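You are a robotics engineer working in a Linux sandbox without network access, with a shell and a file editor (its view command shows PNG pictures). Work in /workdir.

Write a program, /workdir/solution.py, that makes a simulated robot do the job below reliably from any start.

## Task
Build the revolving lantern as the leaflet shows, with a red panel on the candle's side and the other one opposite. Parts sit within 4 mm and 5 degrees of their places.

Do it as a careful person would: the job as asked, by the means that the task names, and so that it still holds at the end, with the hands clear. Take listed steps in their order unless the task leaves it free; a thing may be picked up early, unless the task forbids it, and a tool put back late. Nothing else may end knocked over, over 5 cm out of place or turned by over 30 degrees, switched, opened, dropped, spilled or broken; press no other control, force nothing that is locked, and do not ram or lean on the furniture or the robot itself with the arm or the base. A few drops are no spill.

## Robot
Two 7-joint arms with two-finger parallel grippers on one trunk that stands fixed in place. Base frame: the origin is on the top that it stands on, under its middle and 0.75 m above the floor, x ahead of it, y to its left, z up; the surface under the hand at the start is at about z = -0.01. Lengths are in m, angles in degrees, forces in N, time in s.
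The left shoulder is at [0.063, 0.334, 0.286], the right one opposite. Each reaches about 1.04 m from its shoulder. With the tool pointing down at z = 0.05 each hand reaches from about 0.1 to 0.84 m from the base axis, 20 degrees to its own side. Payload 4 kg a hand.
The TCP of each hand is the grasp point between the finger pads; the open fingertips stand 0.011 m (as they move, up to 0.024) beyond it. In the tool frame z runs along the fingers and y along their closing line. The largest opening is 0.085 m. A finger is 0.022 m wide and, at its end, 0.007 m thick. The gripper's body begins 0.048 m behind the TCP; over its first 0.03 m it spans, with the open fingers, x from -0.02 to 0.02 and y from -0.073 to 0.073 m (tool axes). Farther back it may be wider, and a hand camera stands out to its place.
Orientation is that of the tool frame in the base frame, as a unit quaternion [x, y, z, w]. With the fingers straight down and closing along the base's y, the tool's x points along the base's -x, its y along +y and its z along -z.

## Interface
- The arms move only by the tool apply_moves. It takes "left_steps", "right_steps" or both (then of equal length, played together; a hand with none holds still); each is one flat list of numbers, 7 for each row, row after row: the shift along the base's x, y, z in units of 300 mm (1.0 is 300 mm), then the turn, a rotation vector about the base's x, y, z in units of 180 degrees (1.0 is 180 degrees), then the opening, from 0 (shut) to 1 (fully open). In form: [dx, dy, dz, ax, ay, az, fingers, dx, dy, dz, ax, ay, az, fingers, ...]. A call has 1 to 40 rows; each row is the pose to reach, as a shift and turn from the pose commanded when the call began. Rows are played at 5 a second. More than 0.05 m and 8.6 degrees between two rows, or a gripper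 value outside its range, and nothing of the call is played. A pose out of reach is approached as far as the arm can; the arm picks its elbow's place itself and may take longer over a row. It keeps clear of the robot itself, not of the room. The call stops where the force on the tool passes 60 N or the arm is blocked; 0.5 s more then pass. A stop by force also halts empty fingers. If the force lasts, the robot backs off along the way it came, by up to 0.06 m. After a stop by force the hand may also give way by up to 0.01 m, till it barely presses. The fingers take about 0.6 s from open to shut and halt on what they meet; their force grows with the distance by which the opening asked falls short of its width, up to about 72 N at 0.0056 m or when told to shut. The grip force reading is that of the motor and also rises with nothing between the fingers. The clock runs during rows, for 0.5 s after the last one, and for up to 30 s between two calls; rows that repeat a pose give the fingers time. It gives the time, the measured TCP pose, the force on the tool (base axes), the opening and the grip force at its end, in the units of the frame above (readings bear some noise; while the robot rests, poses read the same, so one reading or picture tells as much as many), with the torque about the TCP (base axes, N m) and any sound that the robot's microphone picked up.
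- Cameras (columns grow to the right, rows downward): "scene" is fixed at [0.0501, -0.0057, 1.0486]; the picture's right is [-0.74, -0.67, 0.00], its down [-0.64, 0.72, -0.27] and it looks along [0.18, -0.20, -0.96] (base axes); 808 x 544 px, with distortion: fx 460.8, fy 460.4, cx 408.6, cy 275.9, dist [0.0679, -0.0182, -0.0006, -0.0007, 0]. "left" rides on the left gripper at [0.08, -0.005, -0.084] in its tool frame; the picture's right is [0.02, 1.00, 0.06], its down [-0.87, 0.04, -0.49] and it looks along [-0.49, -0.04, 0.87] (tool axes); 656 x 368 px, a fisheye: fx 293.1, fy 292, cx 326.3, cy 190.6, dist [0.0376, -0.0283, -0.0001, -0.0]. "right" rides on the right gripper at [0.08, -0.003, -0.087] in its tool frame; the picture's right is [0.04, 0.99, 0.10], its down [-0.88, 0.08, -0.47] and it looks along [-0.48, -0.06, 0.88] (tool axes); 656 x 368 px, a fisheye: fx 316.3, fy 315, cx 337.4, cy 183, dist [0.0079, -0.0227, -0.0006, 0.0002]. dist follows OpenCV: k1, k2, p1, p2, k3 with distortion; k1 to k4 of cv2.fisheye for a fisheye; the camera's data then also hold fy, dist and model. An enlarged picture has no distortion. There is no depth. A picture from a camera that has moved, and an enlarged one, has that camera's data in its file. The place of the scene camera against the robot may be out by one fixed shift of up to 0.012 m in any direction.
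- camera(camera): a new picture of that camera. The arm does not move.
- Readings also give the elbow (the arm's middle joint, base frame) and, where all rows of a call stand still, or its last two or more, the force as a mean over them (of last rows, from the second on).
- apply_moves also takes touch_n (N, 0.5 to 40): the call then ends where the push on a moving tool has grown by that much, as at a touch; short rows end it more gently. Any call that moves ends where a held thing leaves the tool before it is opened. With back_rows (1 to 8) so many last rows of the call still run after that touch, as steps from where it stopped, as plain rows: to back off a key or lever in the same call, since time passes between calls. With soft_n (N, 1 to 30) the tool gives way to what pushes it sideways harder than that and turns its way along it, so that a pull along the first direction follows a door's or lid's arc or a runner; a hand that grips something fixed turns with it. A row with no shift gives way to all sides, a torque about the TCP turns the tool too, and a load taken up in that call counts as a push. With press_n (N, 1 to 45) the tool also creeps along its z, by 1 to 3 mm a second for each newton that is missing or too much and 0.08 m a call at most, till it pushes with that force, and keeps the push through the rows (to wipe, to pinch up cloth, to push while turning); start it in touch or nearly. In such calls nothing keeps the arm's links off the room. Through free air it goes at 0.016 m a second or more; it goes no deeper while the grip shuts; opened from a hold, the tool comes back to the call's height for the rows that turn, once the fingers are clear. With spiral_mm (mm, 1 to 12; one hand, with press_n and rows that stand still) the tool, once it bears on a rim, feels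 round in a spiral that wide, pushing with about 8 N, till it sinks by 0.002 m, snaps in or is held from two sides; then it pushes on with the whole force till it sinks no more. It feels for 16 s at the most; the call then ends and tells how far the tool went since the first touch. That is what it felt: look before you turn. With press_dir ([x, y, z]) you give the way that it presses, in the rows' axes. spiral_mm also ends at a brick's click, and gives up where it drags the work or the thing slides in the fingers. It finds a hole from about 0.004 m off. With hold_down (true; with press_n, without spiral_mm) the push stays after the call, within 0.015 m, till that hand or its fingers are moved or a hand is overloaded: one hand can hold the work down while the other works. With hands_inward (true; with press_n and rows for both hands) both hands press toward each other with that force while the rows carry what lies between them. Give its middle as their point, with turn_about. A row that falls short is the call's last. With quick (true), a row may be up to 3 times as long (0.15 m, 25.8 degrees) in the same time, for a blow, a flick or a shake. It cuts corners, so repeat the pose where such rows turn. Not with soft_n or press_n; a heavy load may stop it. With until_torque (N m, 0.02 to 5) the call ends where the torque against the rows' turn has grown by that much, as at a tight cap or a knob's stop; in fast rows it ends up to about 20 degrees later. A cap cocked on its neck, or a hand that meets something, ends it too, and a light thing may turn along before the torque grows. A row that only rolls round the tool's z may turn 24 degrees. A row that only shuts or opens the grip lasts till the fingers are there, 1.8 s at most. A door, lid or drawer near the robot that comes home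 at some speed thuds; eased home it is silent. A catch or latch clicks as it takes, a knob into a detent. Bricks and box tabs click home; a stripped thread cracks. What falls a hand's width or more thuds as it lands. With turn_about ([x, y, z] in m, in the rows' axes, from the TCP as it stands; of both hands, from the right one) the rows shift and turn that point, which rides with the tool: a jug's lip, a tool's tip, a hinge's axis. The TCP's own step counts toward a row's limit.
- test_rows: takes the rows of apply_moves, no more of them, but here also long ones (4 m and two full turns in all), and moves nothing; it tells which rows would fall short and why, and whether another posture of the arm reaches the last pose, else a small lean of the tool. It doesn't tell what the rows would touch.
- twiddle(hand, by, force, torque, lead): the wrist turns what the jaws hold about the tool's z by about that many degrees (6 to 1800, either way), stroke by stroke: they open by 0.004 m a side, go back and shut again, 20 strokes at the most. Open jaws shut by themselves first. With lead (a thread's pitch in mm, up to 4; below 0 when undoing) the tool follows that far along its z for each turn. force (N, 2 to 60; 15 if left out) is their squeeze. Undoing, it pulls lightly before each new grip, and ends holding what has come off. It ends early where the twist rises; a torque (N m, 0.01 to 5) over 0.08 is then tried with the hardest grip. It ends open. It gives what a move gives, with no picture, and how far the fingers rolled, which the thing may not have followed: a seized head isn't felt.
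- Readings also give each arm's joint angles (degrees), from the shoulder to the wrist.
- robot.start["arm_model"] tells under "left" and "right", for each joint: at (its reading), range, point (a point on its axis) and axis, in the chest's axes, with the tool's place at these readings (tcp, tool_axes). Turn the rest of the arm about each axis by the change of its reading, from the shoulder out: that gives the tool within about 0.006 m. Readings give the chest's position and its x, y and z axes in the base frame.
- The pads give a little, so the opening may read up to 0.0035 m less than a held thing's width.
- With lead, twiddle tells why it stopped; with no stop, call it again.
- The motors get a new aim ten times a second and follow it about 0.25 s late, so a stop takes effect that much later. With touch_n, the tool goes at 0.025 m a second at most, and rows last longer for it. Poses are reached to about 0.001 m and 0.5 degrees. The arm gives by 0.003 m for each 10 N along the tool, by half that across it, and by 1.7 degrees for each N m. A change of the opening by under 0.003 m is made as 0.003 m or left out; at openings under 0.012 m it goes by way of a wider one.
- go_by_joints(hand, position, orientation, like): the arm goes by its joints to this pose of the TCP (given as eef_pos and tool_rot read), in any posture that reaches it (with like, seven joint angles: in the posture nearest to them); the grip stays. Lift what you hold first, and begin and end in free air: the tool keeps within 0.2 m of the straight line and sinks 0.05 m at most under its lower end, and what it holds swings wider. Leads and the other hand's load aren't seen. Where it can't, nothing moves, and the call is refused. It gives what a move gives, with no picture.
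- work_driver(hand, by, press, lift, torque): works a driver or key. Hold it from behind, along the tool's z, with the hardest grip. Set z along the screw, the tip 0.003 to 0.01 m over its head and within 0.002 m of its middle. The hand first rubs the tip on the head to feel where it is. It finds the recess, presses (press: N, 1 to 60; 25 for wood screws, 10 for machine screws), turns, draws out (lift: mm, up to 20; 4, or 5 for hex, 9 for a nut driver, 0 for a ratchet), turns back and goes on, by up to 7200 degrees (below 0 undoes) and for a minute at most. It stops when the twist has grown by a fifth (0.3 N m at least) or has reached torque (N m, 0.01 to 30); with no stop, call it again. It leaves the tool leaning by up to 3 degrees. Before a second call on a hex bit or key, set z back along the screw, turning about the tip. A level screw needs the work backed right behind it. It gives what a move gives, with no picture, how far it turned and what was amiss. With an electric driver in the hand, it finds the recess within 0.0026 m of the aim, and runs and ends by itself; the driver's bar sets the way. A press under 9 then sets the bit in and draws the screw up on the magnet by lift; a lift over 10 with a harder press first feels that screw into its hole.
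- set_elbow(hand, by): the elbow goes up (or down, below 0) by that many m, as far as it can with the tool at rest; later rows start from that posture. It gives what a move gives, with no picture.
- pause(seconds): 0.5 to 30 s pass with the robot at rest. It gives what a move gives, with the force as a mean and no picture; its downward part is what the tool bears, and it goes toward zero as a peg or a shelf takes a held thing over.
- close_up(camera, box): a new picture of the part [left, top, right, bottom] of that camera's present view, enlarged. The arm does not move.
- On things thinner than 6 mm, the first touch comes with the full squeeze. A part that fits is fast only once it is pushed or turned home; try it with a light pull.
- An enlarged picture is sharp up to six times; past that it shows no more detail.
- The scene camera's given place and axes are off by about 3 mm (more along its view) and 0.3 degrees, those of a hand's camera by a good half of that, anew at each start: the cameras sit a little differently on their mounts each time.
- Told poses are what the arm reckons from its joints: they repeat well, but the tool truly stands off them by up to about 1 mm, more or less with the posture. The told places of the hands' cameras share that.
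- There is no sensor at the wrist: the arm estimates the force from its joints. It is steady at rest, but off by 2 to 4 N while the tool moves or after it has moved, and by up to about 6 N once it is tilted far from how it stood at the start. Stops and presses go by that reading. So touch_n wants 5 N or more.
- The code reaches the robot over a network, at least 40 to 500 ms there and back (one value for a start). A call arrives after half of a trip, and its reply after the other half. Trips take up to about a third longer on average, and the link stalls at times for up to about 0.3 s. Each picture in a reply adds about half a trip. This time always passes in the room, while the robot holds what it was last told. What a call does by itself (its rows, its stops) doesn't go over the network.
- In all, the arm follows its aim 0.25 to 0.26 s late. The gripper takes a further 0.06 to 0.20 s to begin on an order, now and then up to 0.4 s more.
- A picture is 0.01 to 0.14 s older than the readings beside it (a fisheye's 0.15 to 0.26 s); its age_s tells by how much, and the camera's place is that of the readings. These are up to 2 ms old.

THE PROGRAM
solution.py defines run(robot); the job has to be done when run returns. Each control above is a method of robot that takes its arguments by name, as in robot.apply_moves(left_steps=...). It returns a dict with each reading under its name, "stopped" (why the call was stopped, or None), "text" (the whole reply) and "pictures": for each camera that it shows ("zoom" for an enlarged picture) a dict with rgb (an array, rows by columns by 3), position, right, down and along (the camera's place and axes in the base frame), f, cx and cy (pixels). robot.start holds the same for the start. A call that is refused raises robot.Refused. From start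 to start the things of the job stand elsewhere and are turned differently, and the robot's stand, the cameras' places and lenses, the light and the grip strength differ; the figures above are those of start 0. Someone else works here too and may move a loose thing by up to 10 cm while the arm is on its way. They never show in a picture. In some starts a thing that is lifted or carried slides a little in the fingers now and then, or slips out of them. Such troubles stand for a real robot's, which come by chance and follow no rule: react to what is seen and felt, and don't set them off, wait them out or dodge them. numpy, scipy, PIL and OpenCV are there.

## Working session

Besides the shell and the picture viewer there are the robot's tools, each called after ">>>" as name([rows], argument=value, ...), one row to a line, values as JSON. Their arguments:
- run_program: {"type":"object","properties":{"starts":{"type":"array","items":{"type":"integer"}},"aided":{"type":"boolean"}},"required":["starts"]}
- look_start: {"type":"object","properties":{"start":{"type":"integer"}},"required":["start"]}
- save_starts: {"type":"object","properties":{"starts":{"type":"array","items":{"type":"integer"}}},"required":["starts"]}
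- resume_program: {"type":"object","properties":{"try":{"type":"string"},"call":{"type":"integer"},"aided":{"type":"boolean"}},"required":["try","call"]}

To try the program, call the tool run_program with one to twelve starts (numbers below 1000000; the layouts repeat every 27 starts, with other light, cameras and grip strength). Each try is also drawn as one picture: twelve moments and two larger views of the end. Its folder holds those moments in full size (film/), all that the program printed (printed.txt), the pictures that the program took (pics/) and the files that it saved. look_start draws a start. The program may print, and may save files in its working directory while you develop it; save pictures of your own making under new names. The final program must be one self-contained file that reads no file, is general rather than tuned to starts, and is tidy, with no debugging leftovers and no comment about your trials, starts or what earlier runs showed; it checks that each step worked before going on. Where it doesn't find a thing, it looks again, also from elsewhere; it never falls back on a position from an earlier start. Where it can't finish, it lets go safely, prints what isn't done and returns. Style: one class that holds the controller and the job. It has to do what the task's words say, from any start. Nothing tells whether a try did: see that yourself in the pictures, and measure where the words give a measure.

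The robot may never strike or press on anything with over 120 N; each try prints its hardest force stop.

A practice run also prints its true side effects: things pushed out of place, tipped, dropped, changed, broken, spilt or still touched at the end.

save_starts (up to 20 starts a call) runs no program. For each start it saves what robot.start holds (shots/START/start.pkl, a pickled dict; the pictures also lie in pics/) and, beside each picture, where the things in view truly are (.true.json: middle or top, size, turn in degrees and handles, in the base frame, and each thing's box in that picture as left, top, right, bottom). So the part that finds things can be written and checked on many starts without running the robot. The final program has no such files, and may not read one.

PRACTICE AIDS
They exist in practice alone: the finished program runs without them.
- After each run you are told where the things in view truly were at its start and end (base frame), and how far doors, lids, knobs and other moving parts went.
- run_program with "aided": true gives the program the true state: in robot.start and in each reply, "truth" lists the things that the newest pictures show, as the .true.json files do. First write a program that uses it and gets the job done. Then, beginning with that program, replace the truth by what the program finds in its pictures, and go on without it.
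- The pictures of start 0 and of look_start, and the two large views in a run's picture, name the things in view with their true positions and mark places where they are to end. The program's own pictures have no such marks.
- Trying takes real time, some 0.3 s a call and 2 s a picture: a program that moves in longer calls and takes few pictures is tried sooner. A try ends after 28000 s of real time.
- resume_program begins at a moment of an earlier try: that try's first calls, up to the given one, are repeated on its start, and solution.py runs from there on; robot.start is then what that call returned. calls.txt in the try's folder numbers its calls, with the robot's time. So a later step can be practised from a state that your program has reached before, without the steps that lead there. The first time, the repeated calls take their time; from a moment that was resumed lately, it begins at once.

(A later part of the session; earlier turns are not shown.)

View /workdir/tmp/m1.png

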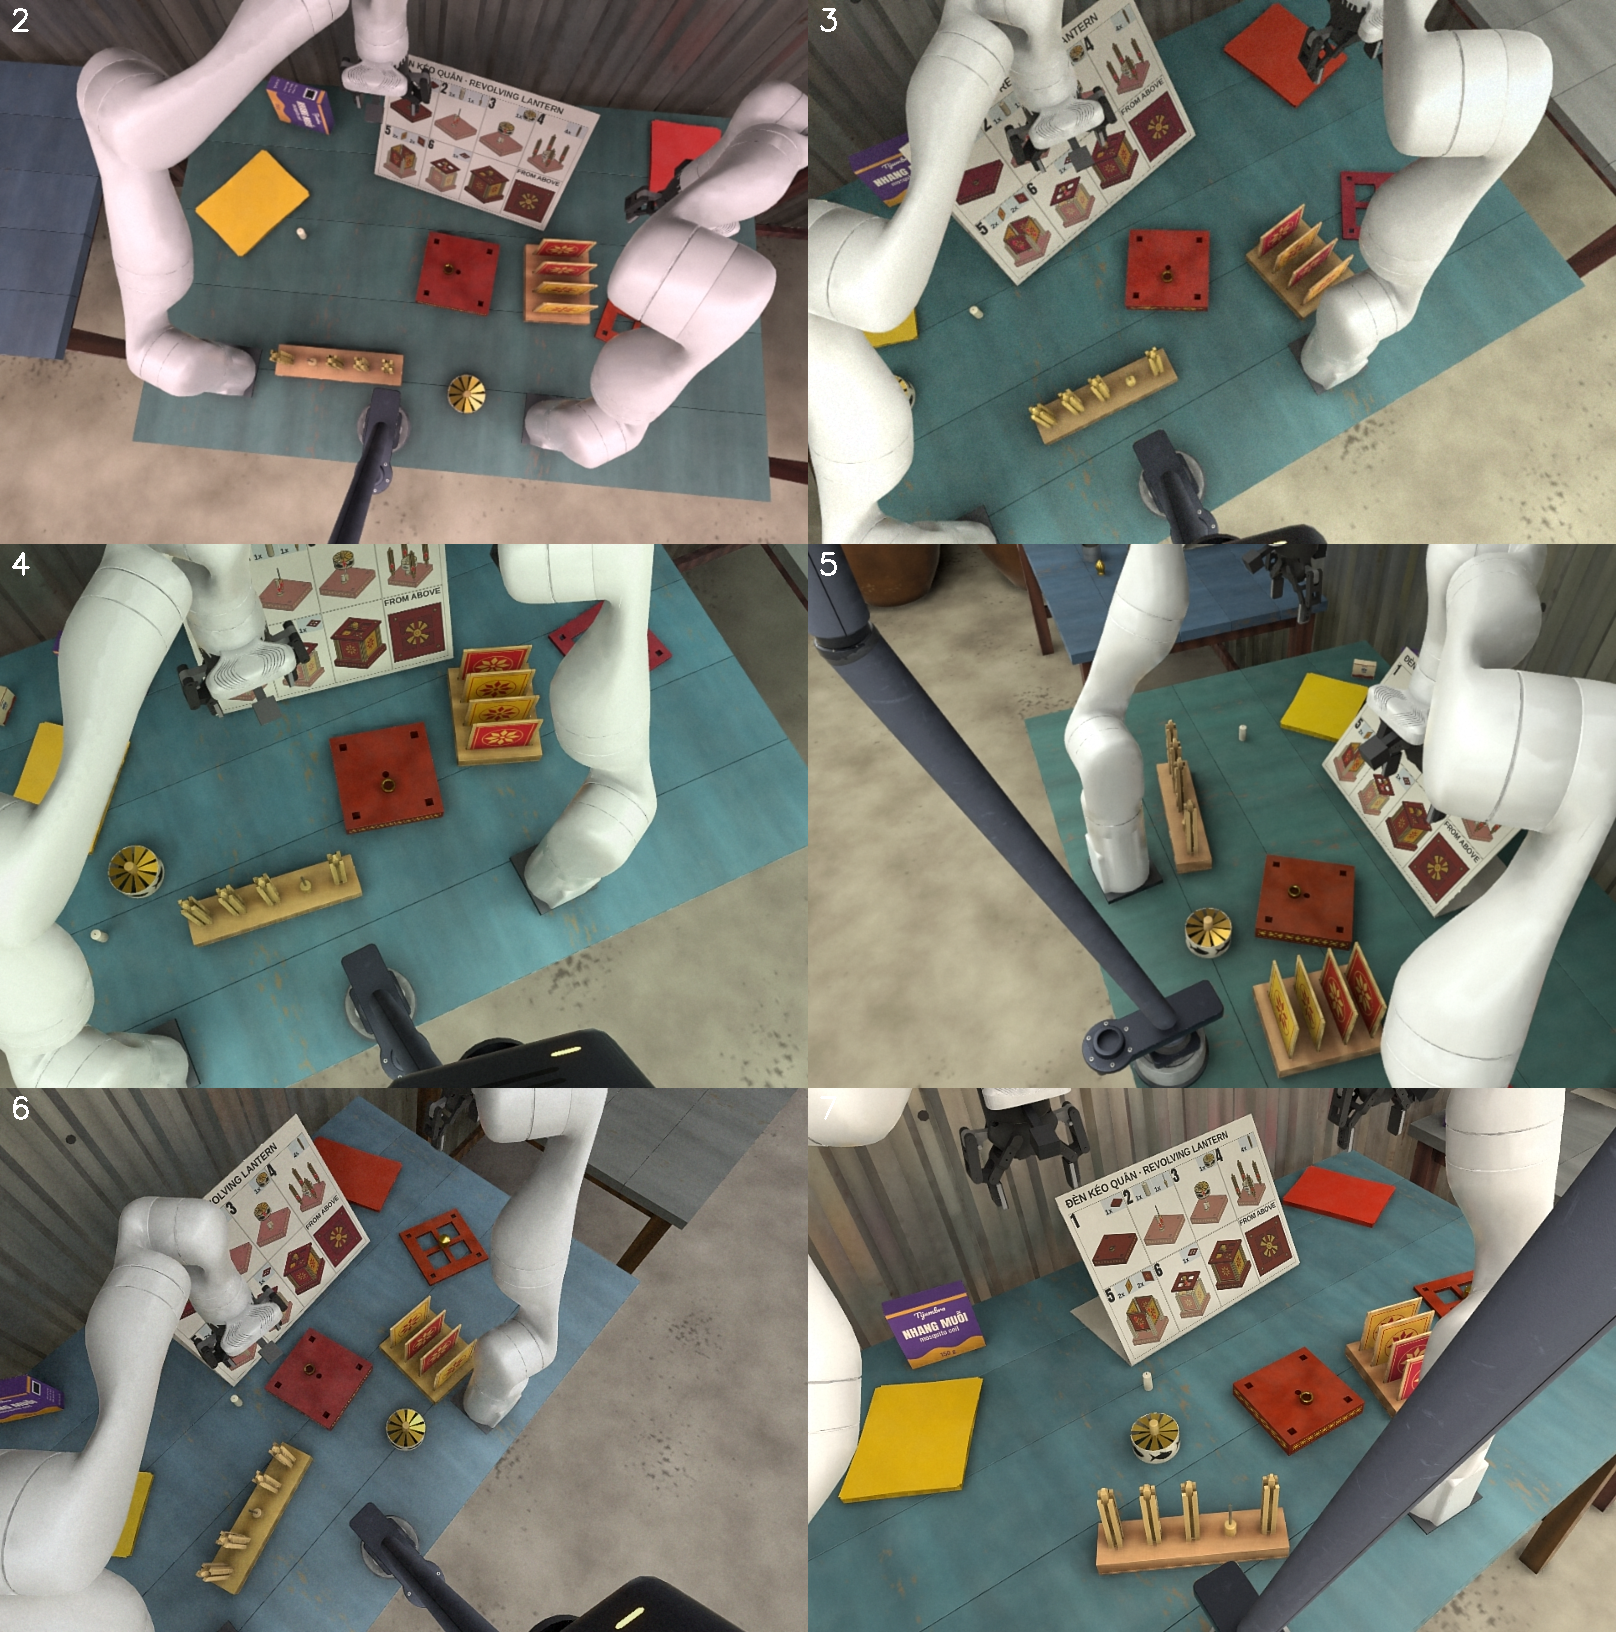

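View /workdir/tmp/m2.png

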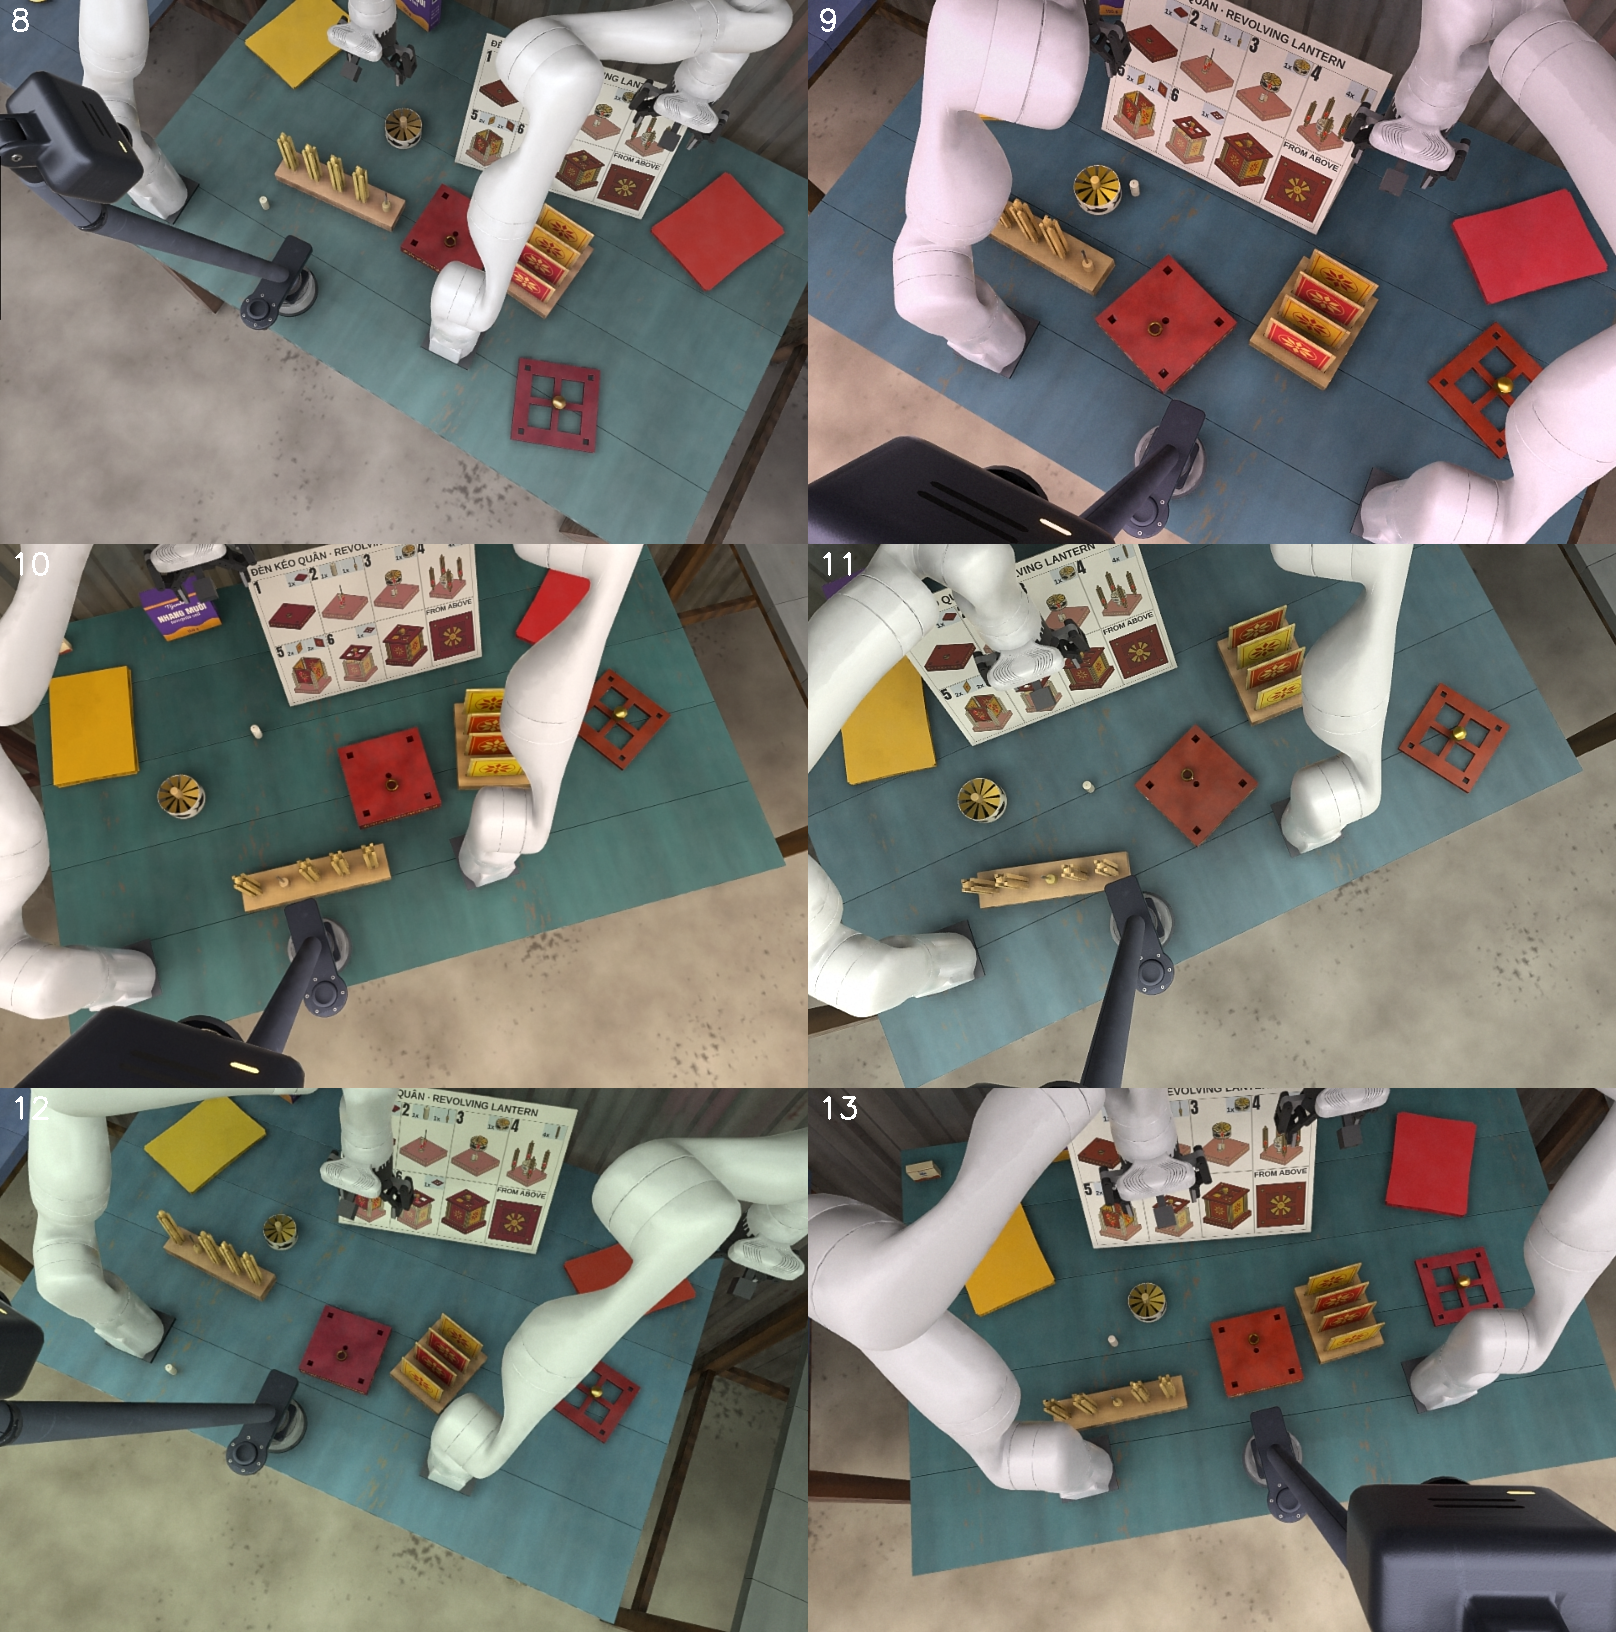

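```bash
cd /workdir && cat > solution.py <<'E'
import numpy as np, cv2, json
def run(robot):
    T=robot.start['truth']
    print(json.dumps(T)[:3000])
    def z(name,box,cam='scene'):
        r=robot.close_up(camera=cam,box=[int(b) for b in box])
        p=r['pictures']['zoom']
        print(name,{k:(v if k!='rgb' else v.shape) for k,v in p.items()}, list(r.keys()))
        cv2.imwrite(f'z_{name}.png',p['rgb'][:,:,::-1])
        return r
    r=z('leaf',[240,20,510,280])
    print(r['text'])
    z('leaf1',[250,70,400,200])
    z('leaf2',[360,30,480,150])
    z('leaf3',[290,150,420,280])
    z('leaf4',[380,100,500,230])
    z('posts',[280,370,490,490])
    z('post1',[400,375,490,460])
    z('drum',[305,275,385,385])
    z('base',[420,250,560,375])
    z('panels',[530,170,670,330])
E
```

```text
(no output)
```

>>> run_program(starts=[7], aided=true)

```text
start 7: the program ran to its end; ended at 1 s after 10 calls; force stops 0; side effects: none; picture: runs/003_start7/film.png
truly, at the start (base frame, m): lantern base middle [0.279, -0.274, 0.016], turned -88.0 degrees; lantern post middle [0.204, 0.06, 0.072], turned 63.0 degrees; lantern post middle [0.183, 0.018, 0.072], turned 63.0 degrees; lantern post middle [0.161, -0.023, 0.072], turned -114.0 degrees; lantern post middle [0.119, -0.107, 0.072], turned 153.0 degrees; spindle middle [0.14, -0.065, 0.047], turned 127.0 degrees; short candle middle [0.429, -0.099, 0.013], turned -44.0 degrees; fish drum middle [0.326, -0.058, 0.023], turned -101.0 degrees; red panel middle [0.182, -0.437, 0.052], turned -101.0 degrees; yellow panel middle [0.29, -0.458, 0.052], turned 79.0 degrees; yellow panel middle [0.256, -0.451, 0.052], turned -101.0 degrees; red panel middle [0.219, -0.444, 0.052], turned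 79.0 degrees; lantern crown middle [0.302, -0.663, 0.017], turned 169.0 degrees; mosquito coil box middle [0.677, 0.138, 0.056], turned -95.0 degrees; leaflet middle [0.604, -0.274, 0.122], turned -80.0 degrees; panel rack middle [0.236, -0.448, 0.009], turned -101.0 degrees
truly, at the end (base frame, m): lantern base middle [0.279, -0.274, 0.016], turned -88.0 degrees; lantern post middle [0.204, 0.06, 0.072], turned 63.0 degrees; lantern post middle [0.183, 0.018, 0.072], turned 63.0 degrees; lantern post middle [0.161, -0.023, 0.072], turned -114.0 degrees; lantern post middle [0.119, -0.107, 0.072], turned 153.0 degrees; spindle middle [0.14, -0.065, 0.047], turned 127.0 degrees; short candle middle [0.429, -0.099, 0.013], turned -44.0 degrees; fish drum middle [0.326, -0.058, 0.023], turned -101.0 degrees; red panel middle [0.182, -0.437, 0.052], turned -101.0 degrees; yellow panel middle [0.29, -0.458, 0.052], turned 79.0 degrees; yellow panel middle [0.256, -0.451, 0.052], turned -101.0 degrees; red panel middle [0.219, -0.444, 0.052], turned 79.0 degrees; lantern crown middle [0.302, -0.663, 0.017], turned 169.0 degrees; mosquito coil box middle [0.677, 0.138, 0.056], turned -95.0 degrees; leaflet middle [0.604, -0.274, 0.122], turned -80.0 degrees; panel rack middle [0.236, -0.448, 0.009], turned -101.0 degrees
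ctures']
leaf3 {'position': array([-0.2084,  0.1513,  0.7636]), 'right': array([-0.5401, -0.8416,  0.    ]), 'down': array([-0.6   ,  0.3851, -0.7012]), 'along': array([ 0.5901, -0.3787, -0.713 ]), 'f': 2737.6, 'cx': 696.2, 'cy': 469.1, 'age_s': 0.066, 'rgb': (545, 808, 3)} ['stopped', 'text', '4.19 times; it has an f, cx and cy of its own', 'truth', 'pictures']
leaf4 {'position': array([-0.2084,  0.1513,  0.7636]), 'right': array([-0.5401, -0.8416,  0.    ]), 'down': array([-0.6   ,  0.3851, -0.7012]), 'along': array([ 0.5901, -0.3787, -0.713 ]), 'f': 2744.6, 'cx': 340.7, 'cy': 679.2, 'age_s': 0.12, 'rgb': (545, 808, 3)} ['stopped', 'text', '4.20 times; it has an f, cx and cy of its own', 'truth', 'pictures']
posts {'position': array([-0.2084,  0.1513,  0.7636]), 'right': array([-0.5401, -0.8416,  0.    ]), 'down': array([-0.6   ,  0.3851, -0.7012]), 'along': array([ 0.5901, -0.3787, -0.713 ]), 'f': 2523.6, 'cx': 557.5, 'cy': -375.1, 'age_s': 0.107, 'rgb': (545, 808, 3)} ['stopped', 'text', '3.86 times; it has an f, cx and cy of its own', 'truth', 'pictures']
post1 {'position': array([-0.2084,  0.1513,  0.7636]), 'right': array([-0.5401, -0.8416,  0.    ]), 'down': array([-0.6   ,  0.3851, -0.7012]), 'along': array([ 0.5901, -0.3787, -0.713 ]), 'f': 4213.1, 'cx': 275.0, 'cy': -729.7, 'age_s': 0.093, 'rgb': (545, 808, 3)} ['stopped', 'text', '6.44 times; it has an f, cx and cy of its own', 'truth', 'pictures']
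drum {'position': array([-0.2084,  0.1513,  0.7636]), 'right': array([-0.5401, -0.8416,  0.    ]), 'down': array([-0.6   ,  0.3851, -0.7012]), 'along': array([ 0.5901, -0.3787, -0.713 ]), 'f': 3235.7, 'cx': 798.8, 'cy': -64.9, 'age_s': 0.09, 'rgb': (545, 808, 3)} ['stopped', 'text', '4.95 times; it has an f, cx and cy of its own', 'truth', 'pictures']
base {'position': array([-0.2084,  0.1513,  0.7636]), 'right': array([-0.5401, -0.8416,  0.    ]), 'down': array([-0.6   ,  0.3851, -0.7012]), 'along': array([ 0.5901, -0.3787, -0.713 ]), 'f': 2845.2, 'cx': 121.7, 'cy': 51.8, 'age_s': 0.077, 'rgb': (545, 808, 3)} ['stopped', 'text', '4.35 times; it has an f, cx and cy of its own', 'truth', 'pictures']
panels {'position': array([-0.2084,  0.1513,  0.7636]), 'right': array([-0.5401, -0.8416,  0.    ]), 'down': array([-0.6   ,  0.3851, -0.7012]), 'along': array([ 0.5901, -0.3787, -0.713 ]), 'f': 2226.3, 'cx': -188.1, 'cy': 312.9, 'age_s': 0.064, 'rgb': (545, 808, 3)} ['stopped', 'text', '3.40 times; it has an f, cx and cy of its own', 'truth', 'pictures']
```

```bash
cd /workdir && ls -R runs/003_start7 | head -60; head -c 1500 runs/003_start7/printed.txt; cat runs/003_start7/calls.txt; cat > tmp/tile.py <<'E'
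import cv2,numpy as np,sys
# tile.py out cols scale files...
out=sys.argv[1];c=int(sys.argv[2]);sc=float(sys.argv[3])
ims=[]
for f in sys.argv[4:]:
    im=cv2.imread(f)
    im=cv2.resize(im,None,fx=sc,fy=sc,interpolation=cv2.INTER_AREA if sc<1 else cv2.INTER_CUBIC)
    cv2.putText(im,f.split('/')[-1][:-4],(4,14),0,0.45,(255,255,255),1)
    ims.append(im)
h=max(i.shape[0] for i in ims);w=max(i.shape[1] for i in ims)
ims=[cv2.copyMakeBorder(i,0,h-i.shape[0],0,w-i.shape[1],0) for i in ims]
while len(ims)%c: ims.append(np.zeros_like(ims[0]))
cv2.imwrite(out,np.vstack([np.hstack(ims[i:i+c]) for i in range(0,len(ims),c)]))
E
D=$(dirname $(find runs/003_start7 -name z_leaf.png)); python3 tmp/tile.py tmp/a.png 2 1 $D/z_leaf[1-4].png;  python3 tmp/tile.py tmp/b.png 2 1 $D/z_post1.png $D/z_drum.png $D/z_base.png $D/z_panels.png
```

```text
runs/003_start7:
calls.txt
film
film.png
pics
printed.txt
solution.py
z_base.png
z_drum.png
z_leaf.png
z_leaf1.png
z_leaf2.png
z_leaf3.png
z_leaf4.png
z_panels.png
z_post1.png
z_posts.png

runs/003_start7/film:
00_0s.png
01_0s.png
02_0s.png
03_0s.png
04_0s.png
05_0s.png
06_1s.png
07_1s.png
08_1s.png
09_1s.png
10_1s.png
11_1s.png

runs/003_start7/pics:
000_left.json
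000_left.png
000_right.json
000_right.png
000_scene.json
000_scene.png
001_zoom.json
001_zoom.png
002_zoom.json
002_zoom.png
003_zoom.json
003_zoom.png
004_zoom.json
004_zoom.png
005_zoom.json
005_zoom.png
006_zoom.json
006_zoom.png
007_zoom.json
007_zoom.png
008_zoom.json
008_zoom.png
009_zoom.json
009_zoom.png
010_zoom.json
010_zoom.png
[{"name": "lantern base", "centre": [0.279, -0.274, 0.016], "size": [0.14, 0.14, 0.036], "yaw": -88.0, "tilt": 0, "foot_top_z": [-0.002, 0.033]}, {"name": "lantern post", "centre": [0.204, 0.06, 0.072], "size": [0.017, 0.017, 0.138], "yaw": 63.0, "tilt": 0, "foot_top_z": [0.003, 0.141]}, {"name": "lantern post", "centre": [0.183, 0.018, 0.072], "size": [0.017, 0.017, 0.138], "yaw": 63.0, "tilt": 0, "foot_top_z": [0.003, 0.141]}, {"name": "lantern post", "centre": [0.161, -0.023, 0.072], "size": [0.017, 0.017, 0.138], "yaw": -114.0, "tilt": 0, "foot_top_z": [0.003, 0.141]}, {"name": "lantern post", "centre": [0.119, -0.107, 0.072], "size": [0.017, 0.017, 0.138], "yaw": 153.0, "tilt": 0, "foot_top_z": [0.003, 0.141]}, {"name": "spindle", "centre": [0.14, -0.065, 0.047], "size": [0.015, 0.015, 0.086], "yaw": 127.0, "tilt": 0, "foot_top_z": [0.003, 0.09]}, {"name": "short candle", "centre": [0.429, -0.099, 0.013], "size": [0.013, 0.013, 0.03], "yaw": -44.0, "tilt": 0, "foot_top_z": [-0.002, 0.028]}, {"name": "fish drum", "centre": [0.326, -0.058, 0.023], "size": [0.068, 0.068, 0.051], "yaw": -101.0, "tilt": 0, "foot_top_z": [-0.002, 0.048]}, {"name": "red panel", "centre": [0.182, -0.437, 0.052], "size": [0.095, 0.003, 0.101], "yaw": -101.0, "tilt": 1, "foot_top_z": [0.002, 0.103]}, {"name": "yellow panel", "centre": [0.29, -0.458, 0.052], "size": [0.095, 0.003, 0.101], "yaw": 79.0, "tilt": 1, "foot_top_z": [0.002, 0.103]}, {"name": "yellow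 panel", "centre": [0.256, -0.451, 0.0521 0.1 s close_up
2 0.2 s close_up
3 0.3 s close_up
4 0.4 s close_up
5 0.5 s close_up
6 0.7 s close_up
7 0.8 s close_up
8 0.9 s close_up
9 1.0 s close_up
10 1.1 s close_up
```

View /workdir/tmp/a.png

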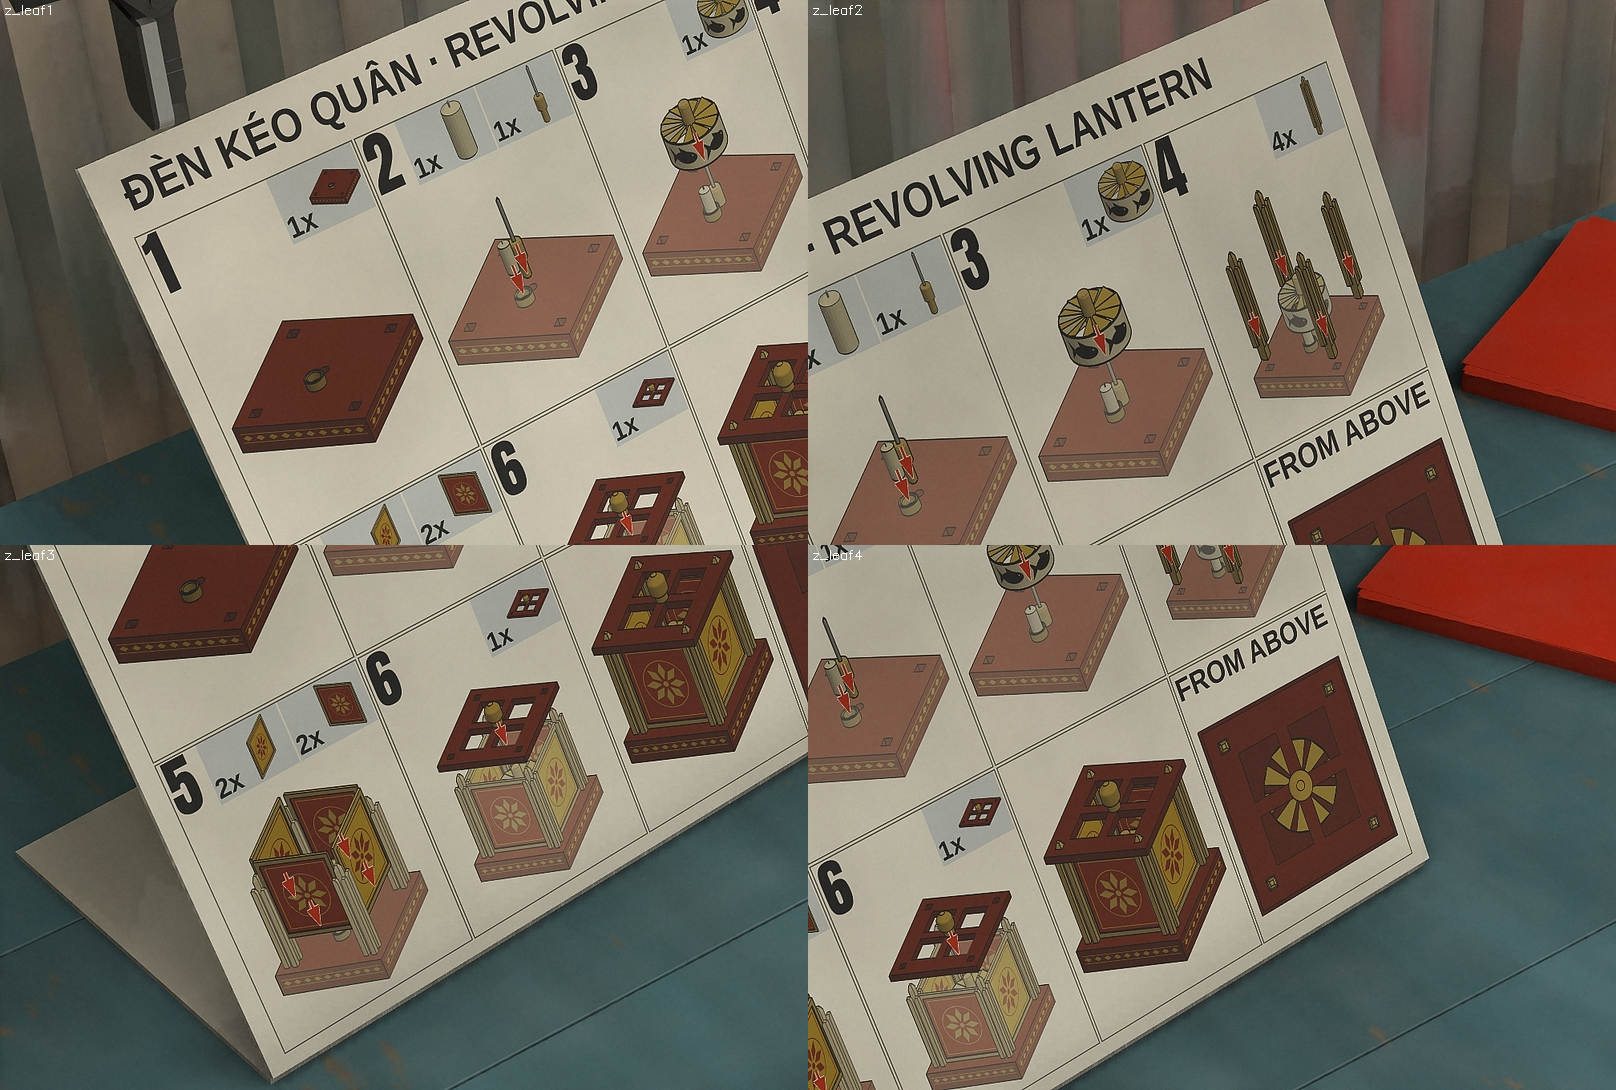

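View /workdir/tmp/b.png

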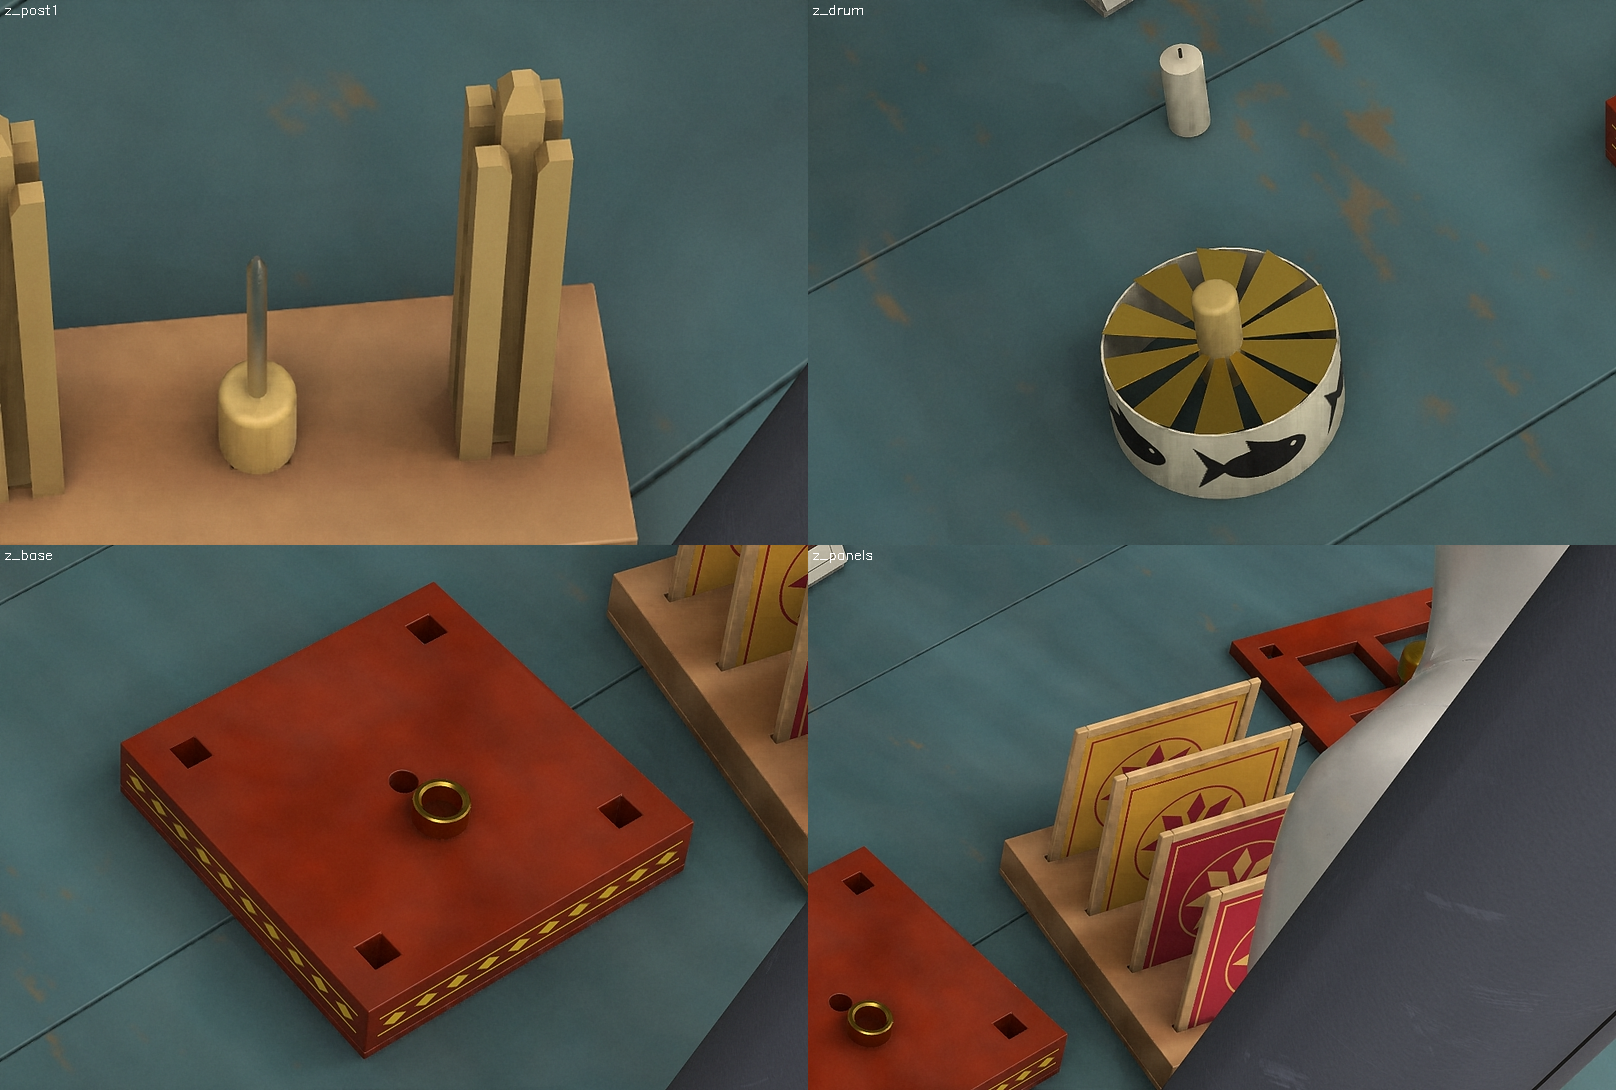

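```bash
cd /workdir && mkdir -p dev && cat > dev/x0.py <<'E'
import numpy as np, cv2, json, pickle, time
from scipy.spatial.transform import Rotation as Rot
def down(yaw=0,tilt=0,roll=0):
    return Rot.from_euler('z',yaw,degrees=True).as_matrix()@np.diag([-1.,1,-1])@Rot.from_euler('y',tilt,degrees=True).as_matrix()@Rot.from_euler('x',roll,degrees=True).as_matrix()
def proj(p,X):
    X=np.atleast_2d(X)-p['position'];c=X@np.array([p['right'],p['down'],p['along']]).T
    if p.get('model')=='fisheye':
        r=np.hypot(c[:,0],c[:,1]);th=np.arctan2(r,c[:,2]);k=p['dist']
        d=th*(1+k[0]*th**2+k[1]*th**4+k[2]*th**6+k[3]*th**8)/np.maximum(r,1e-9)
        x,y=c[:,0]*d,c[:,1]*d
    else:
        x,y=c[:,0]/c[:,2],c[:,1]/c[:,2]
        if 'dist' in p:
            k=p['dist'];r2=x*x+y*y;g=1+k[0]*r2+k[1]*r2**2+k[4]*r2**3
            x,y=x*g+2*k[2]*x*y+k[3]*(r2+2*x*x),y*g+k[2]*(r2+2*y*y)+2*k[3]*x*y
    return np.c_[p['f']*x+p['cx'],p.get('fy',p['f'])*y+p['cy']]
class X:
    def __init__(s,robot):
        s.r=robot;s.st=dict(robot.start);s.op={h:min(1.,s.st[h+'_gripper_width']/0.085) for h in('left','right')};s.log={}
        s.cam={}
        pics=dict(robot.start.get('pictures',{}))
        for h in('left','right','scene'):
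            if h not in pics: pics[h]=robot.camera(camera=h)['pictures'][h]
        s.scene=pics['scene']
        for h in('left','right'):
            p=pics[h];t,R=s.pose(h)
            s.cam[h]=(R.T@(p['position']-t),R.T@np.array([p['right'],p['down'],p['along']]).T,p)
    def truth(s,name,T=None):
        return [t for t in (T or s.r.start['truth']) if t['name']==name]
    def pose(s,h):
        return np.array(s.st[h+'_eef_pos']),Rot.from_quat(s.st[h+'_tool_rot']).as_matrix()
    def move(s,h,pos=None,R=None,op=None,step=0.04,hold=0,quiet=False,**kw):
        t,R0=s.pose(h)
        d=np.zeros(3) if pos is None else np.array(pos)-t
        rv=np.zeros(3) if R is None else Rot.from_matrix(R@R0.T).as_rotvec()
        if op is not None: s.op[h]=op/0.085
        n=max(1,int(np.ceil(max(np.linalg.norm(d)/step,np.degrees(np.linalg.norm(rv))/8))))
        rows=[[*(d*min(1,i/n)/0.3),*(rv*min(1,i/n)/np.pi),s.op[h]] for i in range(1,n+1+hold)]
        t0=time.time()
        r=s.r.apply_moves(**{h+'_steps':[float(v) for row in rows for v in row]},**kw)
        s.st.update(r)
        t1,R1=s.pose(h)
        if not quiet: print(h,'t',r['time_s'],'at',t1,'err',np.round((t1-t-d)*1000,1),np.round(np.degrees(Rot.from_matrix(R1@(Rot.from_rotvec(rv).as_matrix()@R0).T).as_rotvec()),2),r['stopped'],'F',r[h+'_force'],'w',r[h+'_gripper_width'],r[h+'_gripper_force'],'q',r[h+'_joint angles'],list(r['pictures']),round(time.time()-t0,1))
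        return r
    def view(s,h):
        if h=='scene': return s.scene
        t,R=s.pose(h);c,A,p=s.cam[h];A=R@A
        return dict(p,position=t+R@c,right=A[:,0],down=A[:,1],along=A[:,2])
    def keep(s,name,p,r):
        cv2.imwrite(name+'.png',p['rgb'][:,:,::-1])
        s.log[name]=dict({k:v for k,v in p.items() if k!='rgb'},truth=r.get('truth'),left=s.pose('left'),right_=s.pose('right'))
        pickle.dump(s.log,open('log.pkl','wb'))
    def pic(s,h,name):
        r=s.r.camera(camera=h);s.keep(name,r['pictures'][h],r);return r
    def zoom(s,h,name,X,rad):
        v=s.view(h);u=proj(v,X)[0];a=v['f']*rad/np.linalg.norm(X-v['position'])
        H,W=v['rgb'].shape[:2]
        box=[max(0,u[0]-a),max(0,u[1]-a),min(W,u[0]+a),min(H,u[1]+a)]
        try: r=s.r.close_up(camera=h,box=[int(round(b)) for b in box])
        except s.r.Refused as e: print('refused',name,box,e);return
        s.keep(name,r['pictures']['zoom'],r);return r
    def lookpose(s,h,X,dist,R):
        c,A,p=s.cam[h]
        return np.array(X)-R@(c+dist*A[:,2]),R
E
cat dev/x0.py > solution.py; cat >> solution.py <<'E'
def run(robot):
    x=X(robot)
    b=x.truth('lantern base')[0];B=np.array(b['centre'])+[0,0,0.009]
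    cr=np.array(x.truth('lantern crown')[0]['centre'])
    r=x.move('right',[0.42,-0.35,0.3]);print(r['text'])
    x.move('left',[0.42,0.3,0.3])
    for i,(yaw,tilt) in enumerate([(0,0),(60,0),(100,0),(0,20)]):
        p,R=x.lookpose('right',cr,0.25,down(yaw,tilt))
        x.move('right',p,R);x.move('right',p,R);x.move('right',p,R)
        if i==0: x.pic('right','crown_full')
        x.zoom('right',f'crown{i}',cr,0.09)
        x.zoom('right',f'knob{i}',cr,0.03)
    x.move('right',[0.42,-0.35,0.3],down(0))
    r=robot.test_rows(right_steps=[-1.0,1.1,-0.8,0,0,0,1]);print(r)
    r=robot.test_rows(right_steps=[-0.9,0,-0.8,0,0,0,1]);print(r)
    r=robot.test_rows(right_steps=[0,0,0,0,0,-0.5,1,0,0,0,0,0,-1,1]);print(r)
    r=robot.test_rows(right_steps=[0,0,0,0,0,0.5,1]);print(r)
    x.move('right',[0.35,-0.1,0.3],down(0))
    for i,(yaw,tilt) in enumerate([(0,0),(90,0),(170,0),(45,20)]):
        p,R=x.lookpose('right',B,0.3,down(yaw,tilt))
        x.move('right',p,R);x.move('right',p,R);x.move('right',p,R)
        x.zoom('right',f'base{i}',B,0.1)
        x.zoom('right',f'cup{i}',B,0.035)
    x.pic('scene','scene1')
E
```

```text
(no output)
```

>>> run_program(starts=[1], aided=true)

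```text
start 1: the program ran to its end; ended at 68 s after 50 calls; force stops 0; side effects: none; picture: runs/004_start1/film.png
truly, at the start (base frame, m): lantern base middle [0.205, -0.021, 0.012], turned 97.0 degrees; lantern post middle [0.229, 0.381, 0.072], turned 97.0 degrees; lantern post middle [0.241, 0.183, 0.072], turned -176.0 degrees; lantern post middle [0.235, 0.282, 0.072], turned 90.0 degrees; lantern post middle [0.238, 0.233, 0.072], turned -87.0 degrees; spindle middle [0.232, 0.332, 0.045], turned -8.0 degrees; short candle middle [0.155, 0.249, 0.009], turned -16.0 degrees; fish drum middle [0.355, 0.216, 0.02], turned 6.0 degrees; red panel middle [0.397, -0.187, 0.051], turned -86.0 degrees; yellow panel middle [0.318, -0.193, 0.051], turned 94.0 degrees; yellow panel middle [0.279, -0.196, 0.051], turned -86.0 degrees; red panel middle [0.358, -0.19, 0.051], turned 94.0 degrees; lantern crown middle [0.369, -0.399, 0.013], turned 112.0 degrees; leaflet middle [0.574, 0.152, 0.123], turned -86.0 degrees; panel rack middle [0.338, -0.192, 0.005], turned -86.0 degrees; stack of craft paper middle [0.631, -0.473, -0.001], turned -107.0 degrees
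truly, at the end (base frame, m): lantern base middle [0.205, -0.021, 0.012], turned 97.0 degrees; lantern post middle [0.229, 0.381, 0.072], turned 97.0 degrees; lantern post middle [0.241, 0.183, 0.072], turned -176.0 degrees; lantern post middle [0.235, 0.282, 0.072], turned 90.0 degrees; lantern post middle [0.238, 0.233, 0.072], turned -87.0 degrees; spindle middle [0.232, 0.332, 0.045], turned -8.0 degrees; short candle middle [0.155, 0.249, 0.009], turned -16.0 degrees; fish drum middle [0.355, 0.216, 0.02], turned 6.0 degrees; red panel middle [0.397, -0.187, 0.051], turned -86.0 degrees; yellow panel middle [0.318, -0.193, 0.051], turned 94.0 degrees; yellow panel middle [0.279, -0.196, 0.051], turned -86.0 degrees; red panel middle [0.358, -0.19, 0.051], turned 94.0 degrees; lantern crown middle [0.369, -0.399, 0.013], turned 112.0 degrees; panel rack middle [0.338, -0.192, 0.005], turned -86.0 degrees; leaflet middle [0.574, 0.152, 0.123], turned -86.0 degrees; post rack middle [0.235, 0.282, 0.007], turned -86.0 degrees
0, 'tilt': 0, 'foot_top_z': [-0.007, 0.017]}, {'name': 'post rack', 'centre': [0.235, 0.282, 0.007], 'size': [0.248, 0.059, 0.028], 'yaw': -86.0, 'tilt': 0, 'foot_top_z': [-0.007, 0.021]}], 'pictures': {}}
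right t 38.3 at [ 0.3504 -0.0997  0.3002] err [0.4 0.3 0.2] [ 0.11  0.11 -0.11] None F [-1.0, -1.4, 1.7] w 0.0851 0.0 q [-16.0, 36.0, -90.4, 95.7, 36.0, 85.5, 102.2] [] 1.4
right t 40.6 at [ 0.1674 -0.0401  0.2077] err [-0.2 -0.7 -0.4] [-0.11 -0.11  0.34] None F [0.0, -0.1, 2.0] w 0.0851 0.1 q [9.9, 29.1, -82.6, 117.1, 32.9, 63.1, 72.5] [] 1.4
right t 41.9 at [ 0.1681 -0.0388  0.2078] err [ 0.5  0.6 -0.3] [-0.   -0.   -0.23] None F [1.8, -0.3, 1.9] w 0.0851 0.0 q [10.0, 29.2, -82.4, 116.8, 32.8, 63.1, 72.3] [] 1.1
right t 43.1 at [ 0.1672 -0.0392  0.2086] err [-0.4  0.2  0.5] [ 0.    0.   -0.23] None F [1.3, -0.1, 0.8] w 0.0851 0.0 q [9.9, 29.0, -82.6, 116.9, 32.6, 63.2, 72.3] [] 0.7
right t 48.3 at [ 0.2236 -0.0589  0.2075] err [ 0.2 -0.5 -0.6] [0.24 0.41 0.65] None F [-1.4, 1.1, 1.2] w 0.0851 0.1 q [3.7, 54.6, -104.4, 115.9, 52.1, 85.6, 147.7] [] 2.0
right t 49.4 at [ 0.2232 -0.0579  0.208 ] err [-0.2  0.5 -0.1] [-0.24 -0.4  -0.08] None F [-0.8, 0.5, 0.4] w 0.0851 0.1 q [4.4, 53.9, -103.8, 115.9, 52.1, 85.5, 146.7] [] 1.0
right t 50.7 at [ 0.2235 -0.0591  0.2081] err [ 0.1 -0.7 -0. ] [ 0.16  0.32 -0.08] None F [0.1, 0.9, -0.4] w 0.0851 0.1 q [3.7, 54.4, -104.3, 115.9, 52.0, 85.4, 147.2] [] 0.7
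right t 54.9 at [ 0.2346 -0.0294  0.208 ] err [-10.4 -20.1  -0.1] [ 3.500e-01 -3.000e-02 -3.318e+01] None F [-0.5, 0.5, 2.0] w 0.0851 0.0 q [20.5, 79.6, -125.3, 111.5, 65.2, 117.4, 175.4] [] 1.5
right t 56.2 at [ 0.234  -0.0297  0.2083] err [-11.  -20.4   0.2] [  0.33  -0.26 -32.82] None F [1.8, 0.6, 1.8] w 0.0851 0.0 q [20.6, 79.4, -125.2, 111.6, 65.1, 117.5, 175.6] [] 1.0
right t 57.5 at [ 0.2332 -0.03    0.2081] err [-11.8 -20.7  -0. ] [  0.21  -0.25 -32.82] None F [1.3, 0.8, 1.5] w 0.0851 0.2 q [20.6, 79.3, -125.2, 111.7, 65.0, 117.4, 175.4] [] 0.7
right t 62.6 at [ 0.2381 -0.0132  0.2099] err [-0.3  0.4  0.3] [-0.38 -0.07  0.22] None F [1.1, 1.7, 1.4] w 0.0851 0.0 q [17.0, 59.0, -87.7, 90.9, 41.4, 97.5, 117.9] [] 2.0
right t 63.8 at [ 0.2382 -0.0135  0.2093] err [-0.2  0.1 -0.3] [ 0.25 -0.05  0.24] None F [0.6, -0.5, 0.2] w 0.0851 0.0 q [16.4, 59.0, -88.0, 91.4, 41.5, 96.9, 118.0] [] 1.0
right t 65.1 at [ 0.2383 -0.0143  0.2092] err [-0.1 -0.7 -0.4] [ 0.25  0.03 -0.29] None F [0.1, 1.1, 2.2] w 0.0851 0.0 q [16.1, 58.9, -88.0, 91.5, 41.3, 96.7, 117.7] [] 0.6
```

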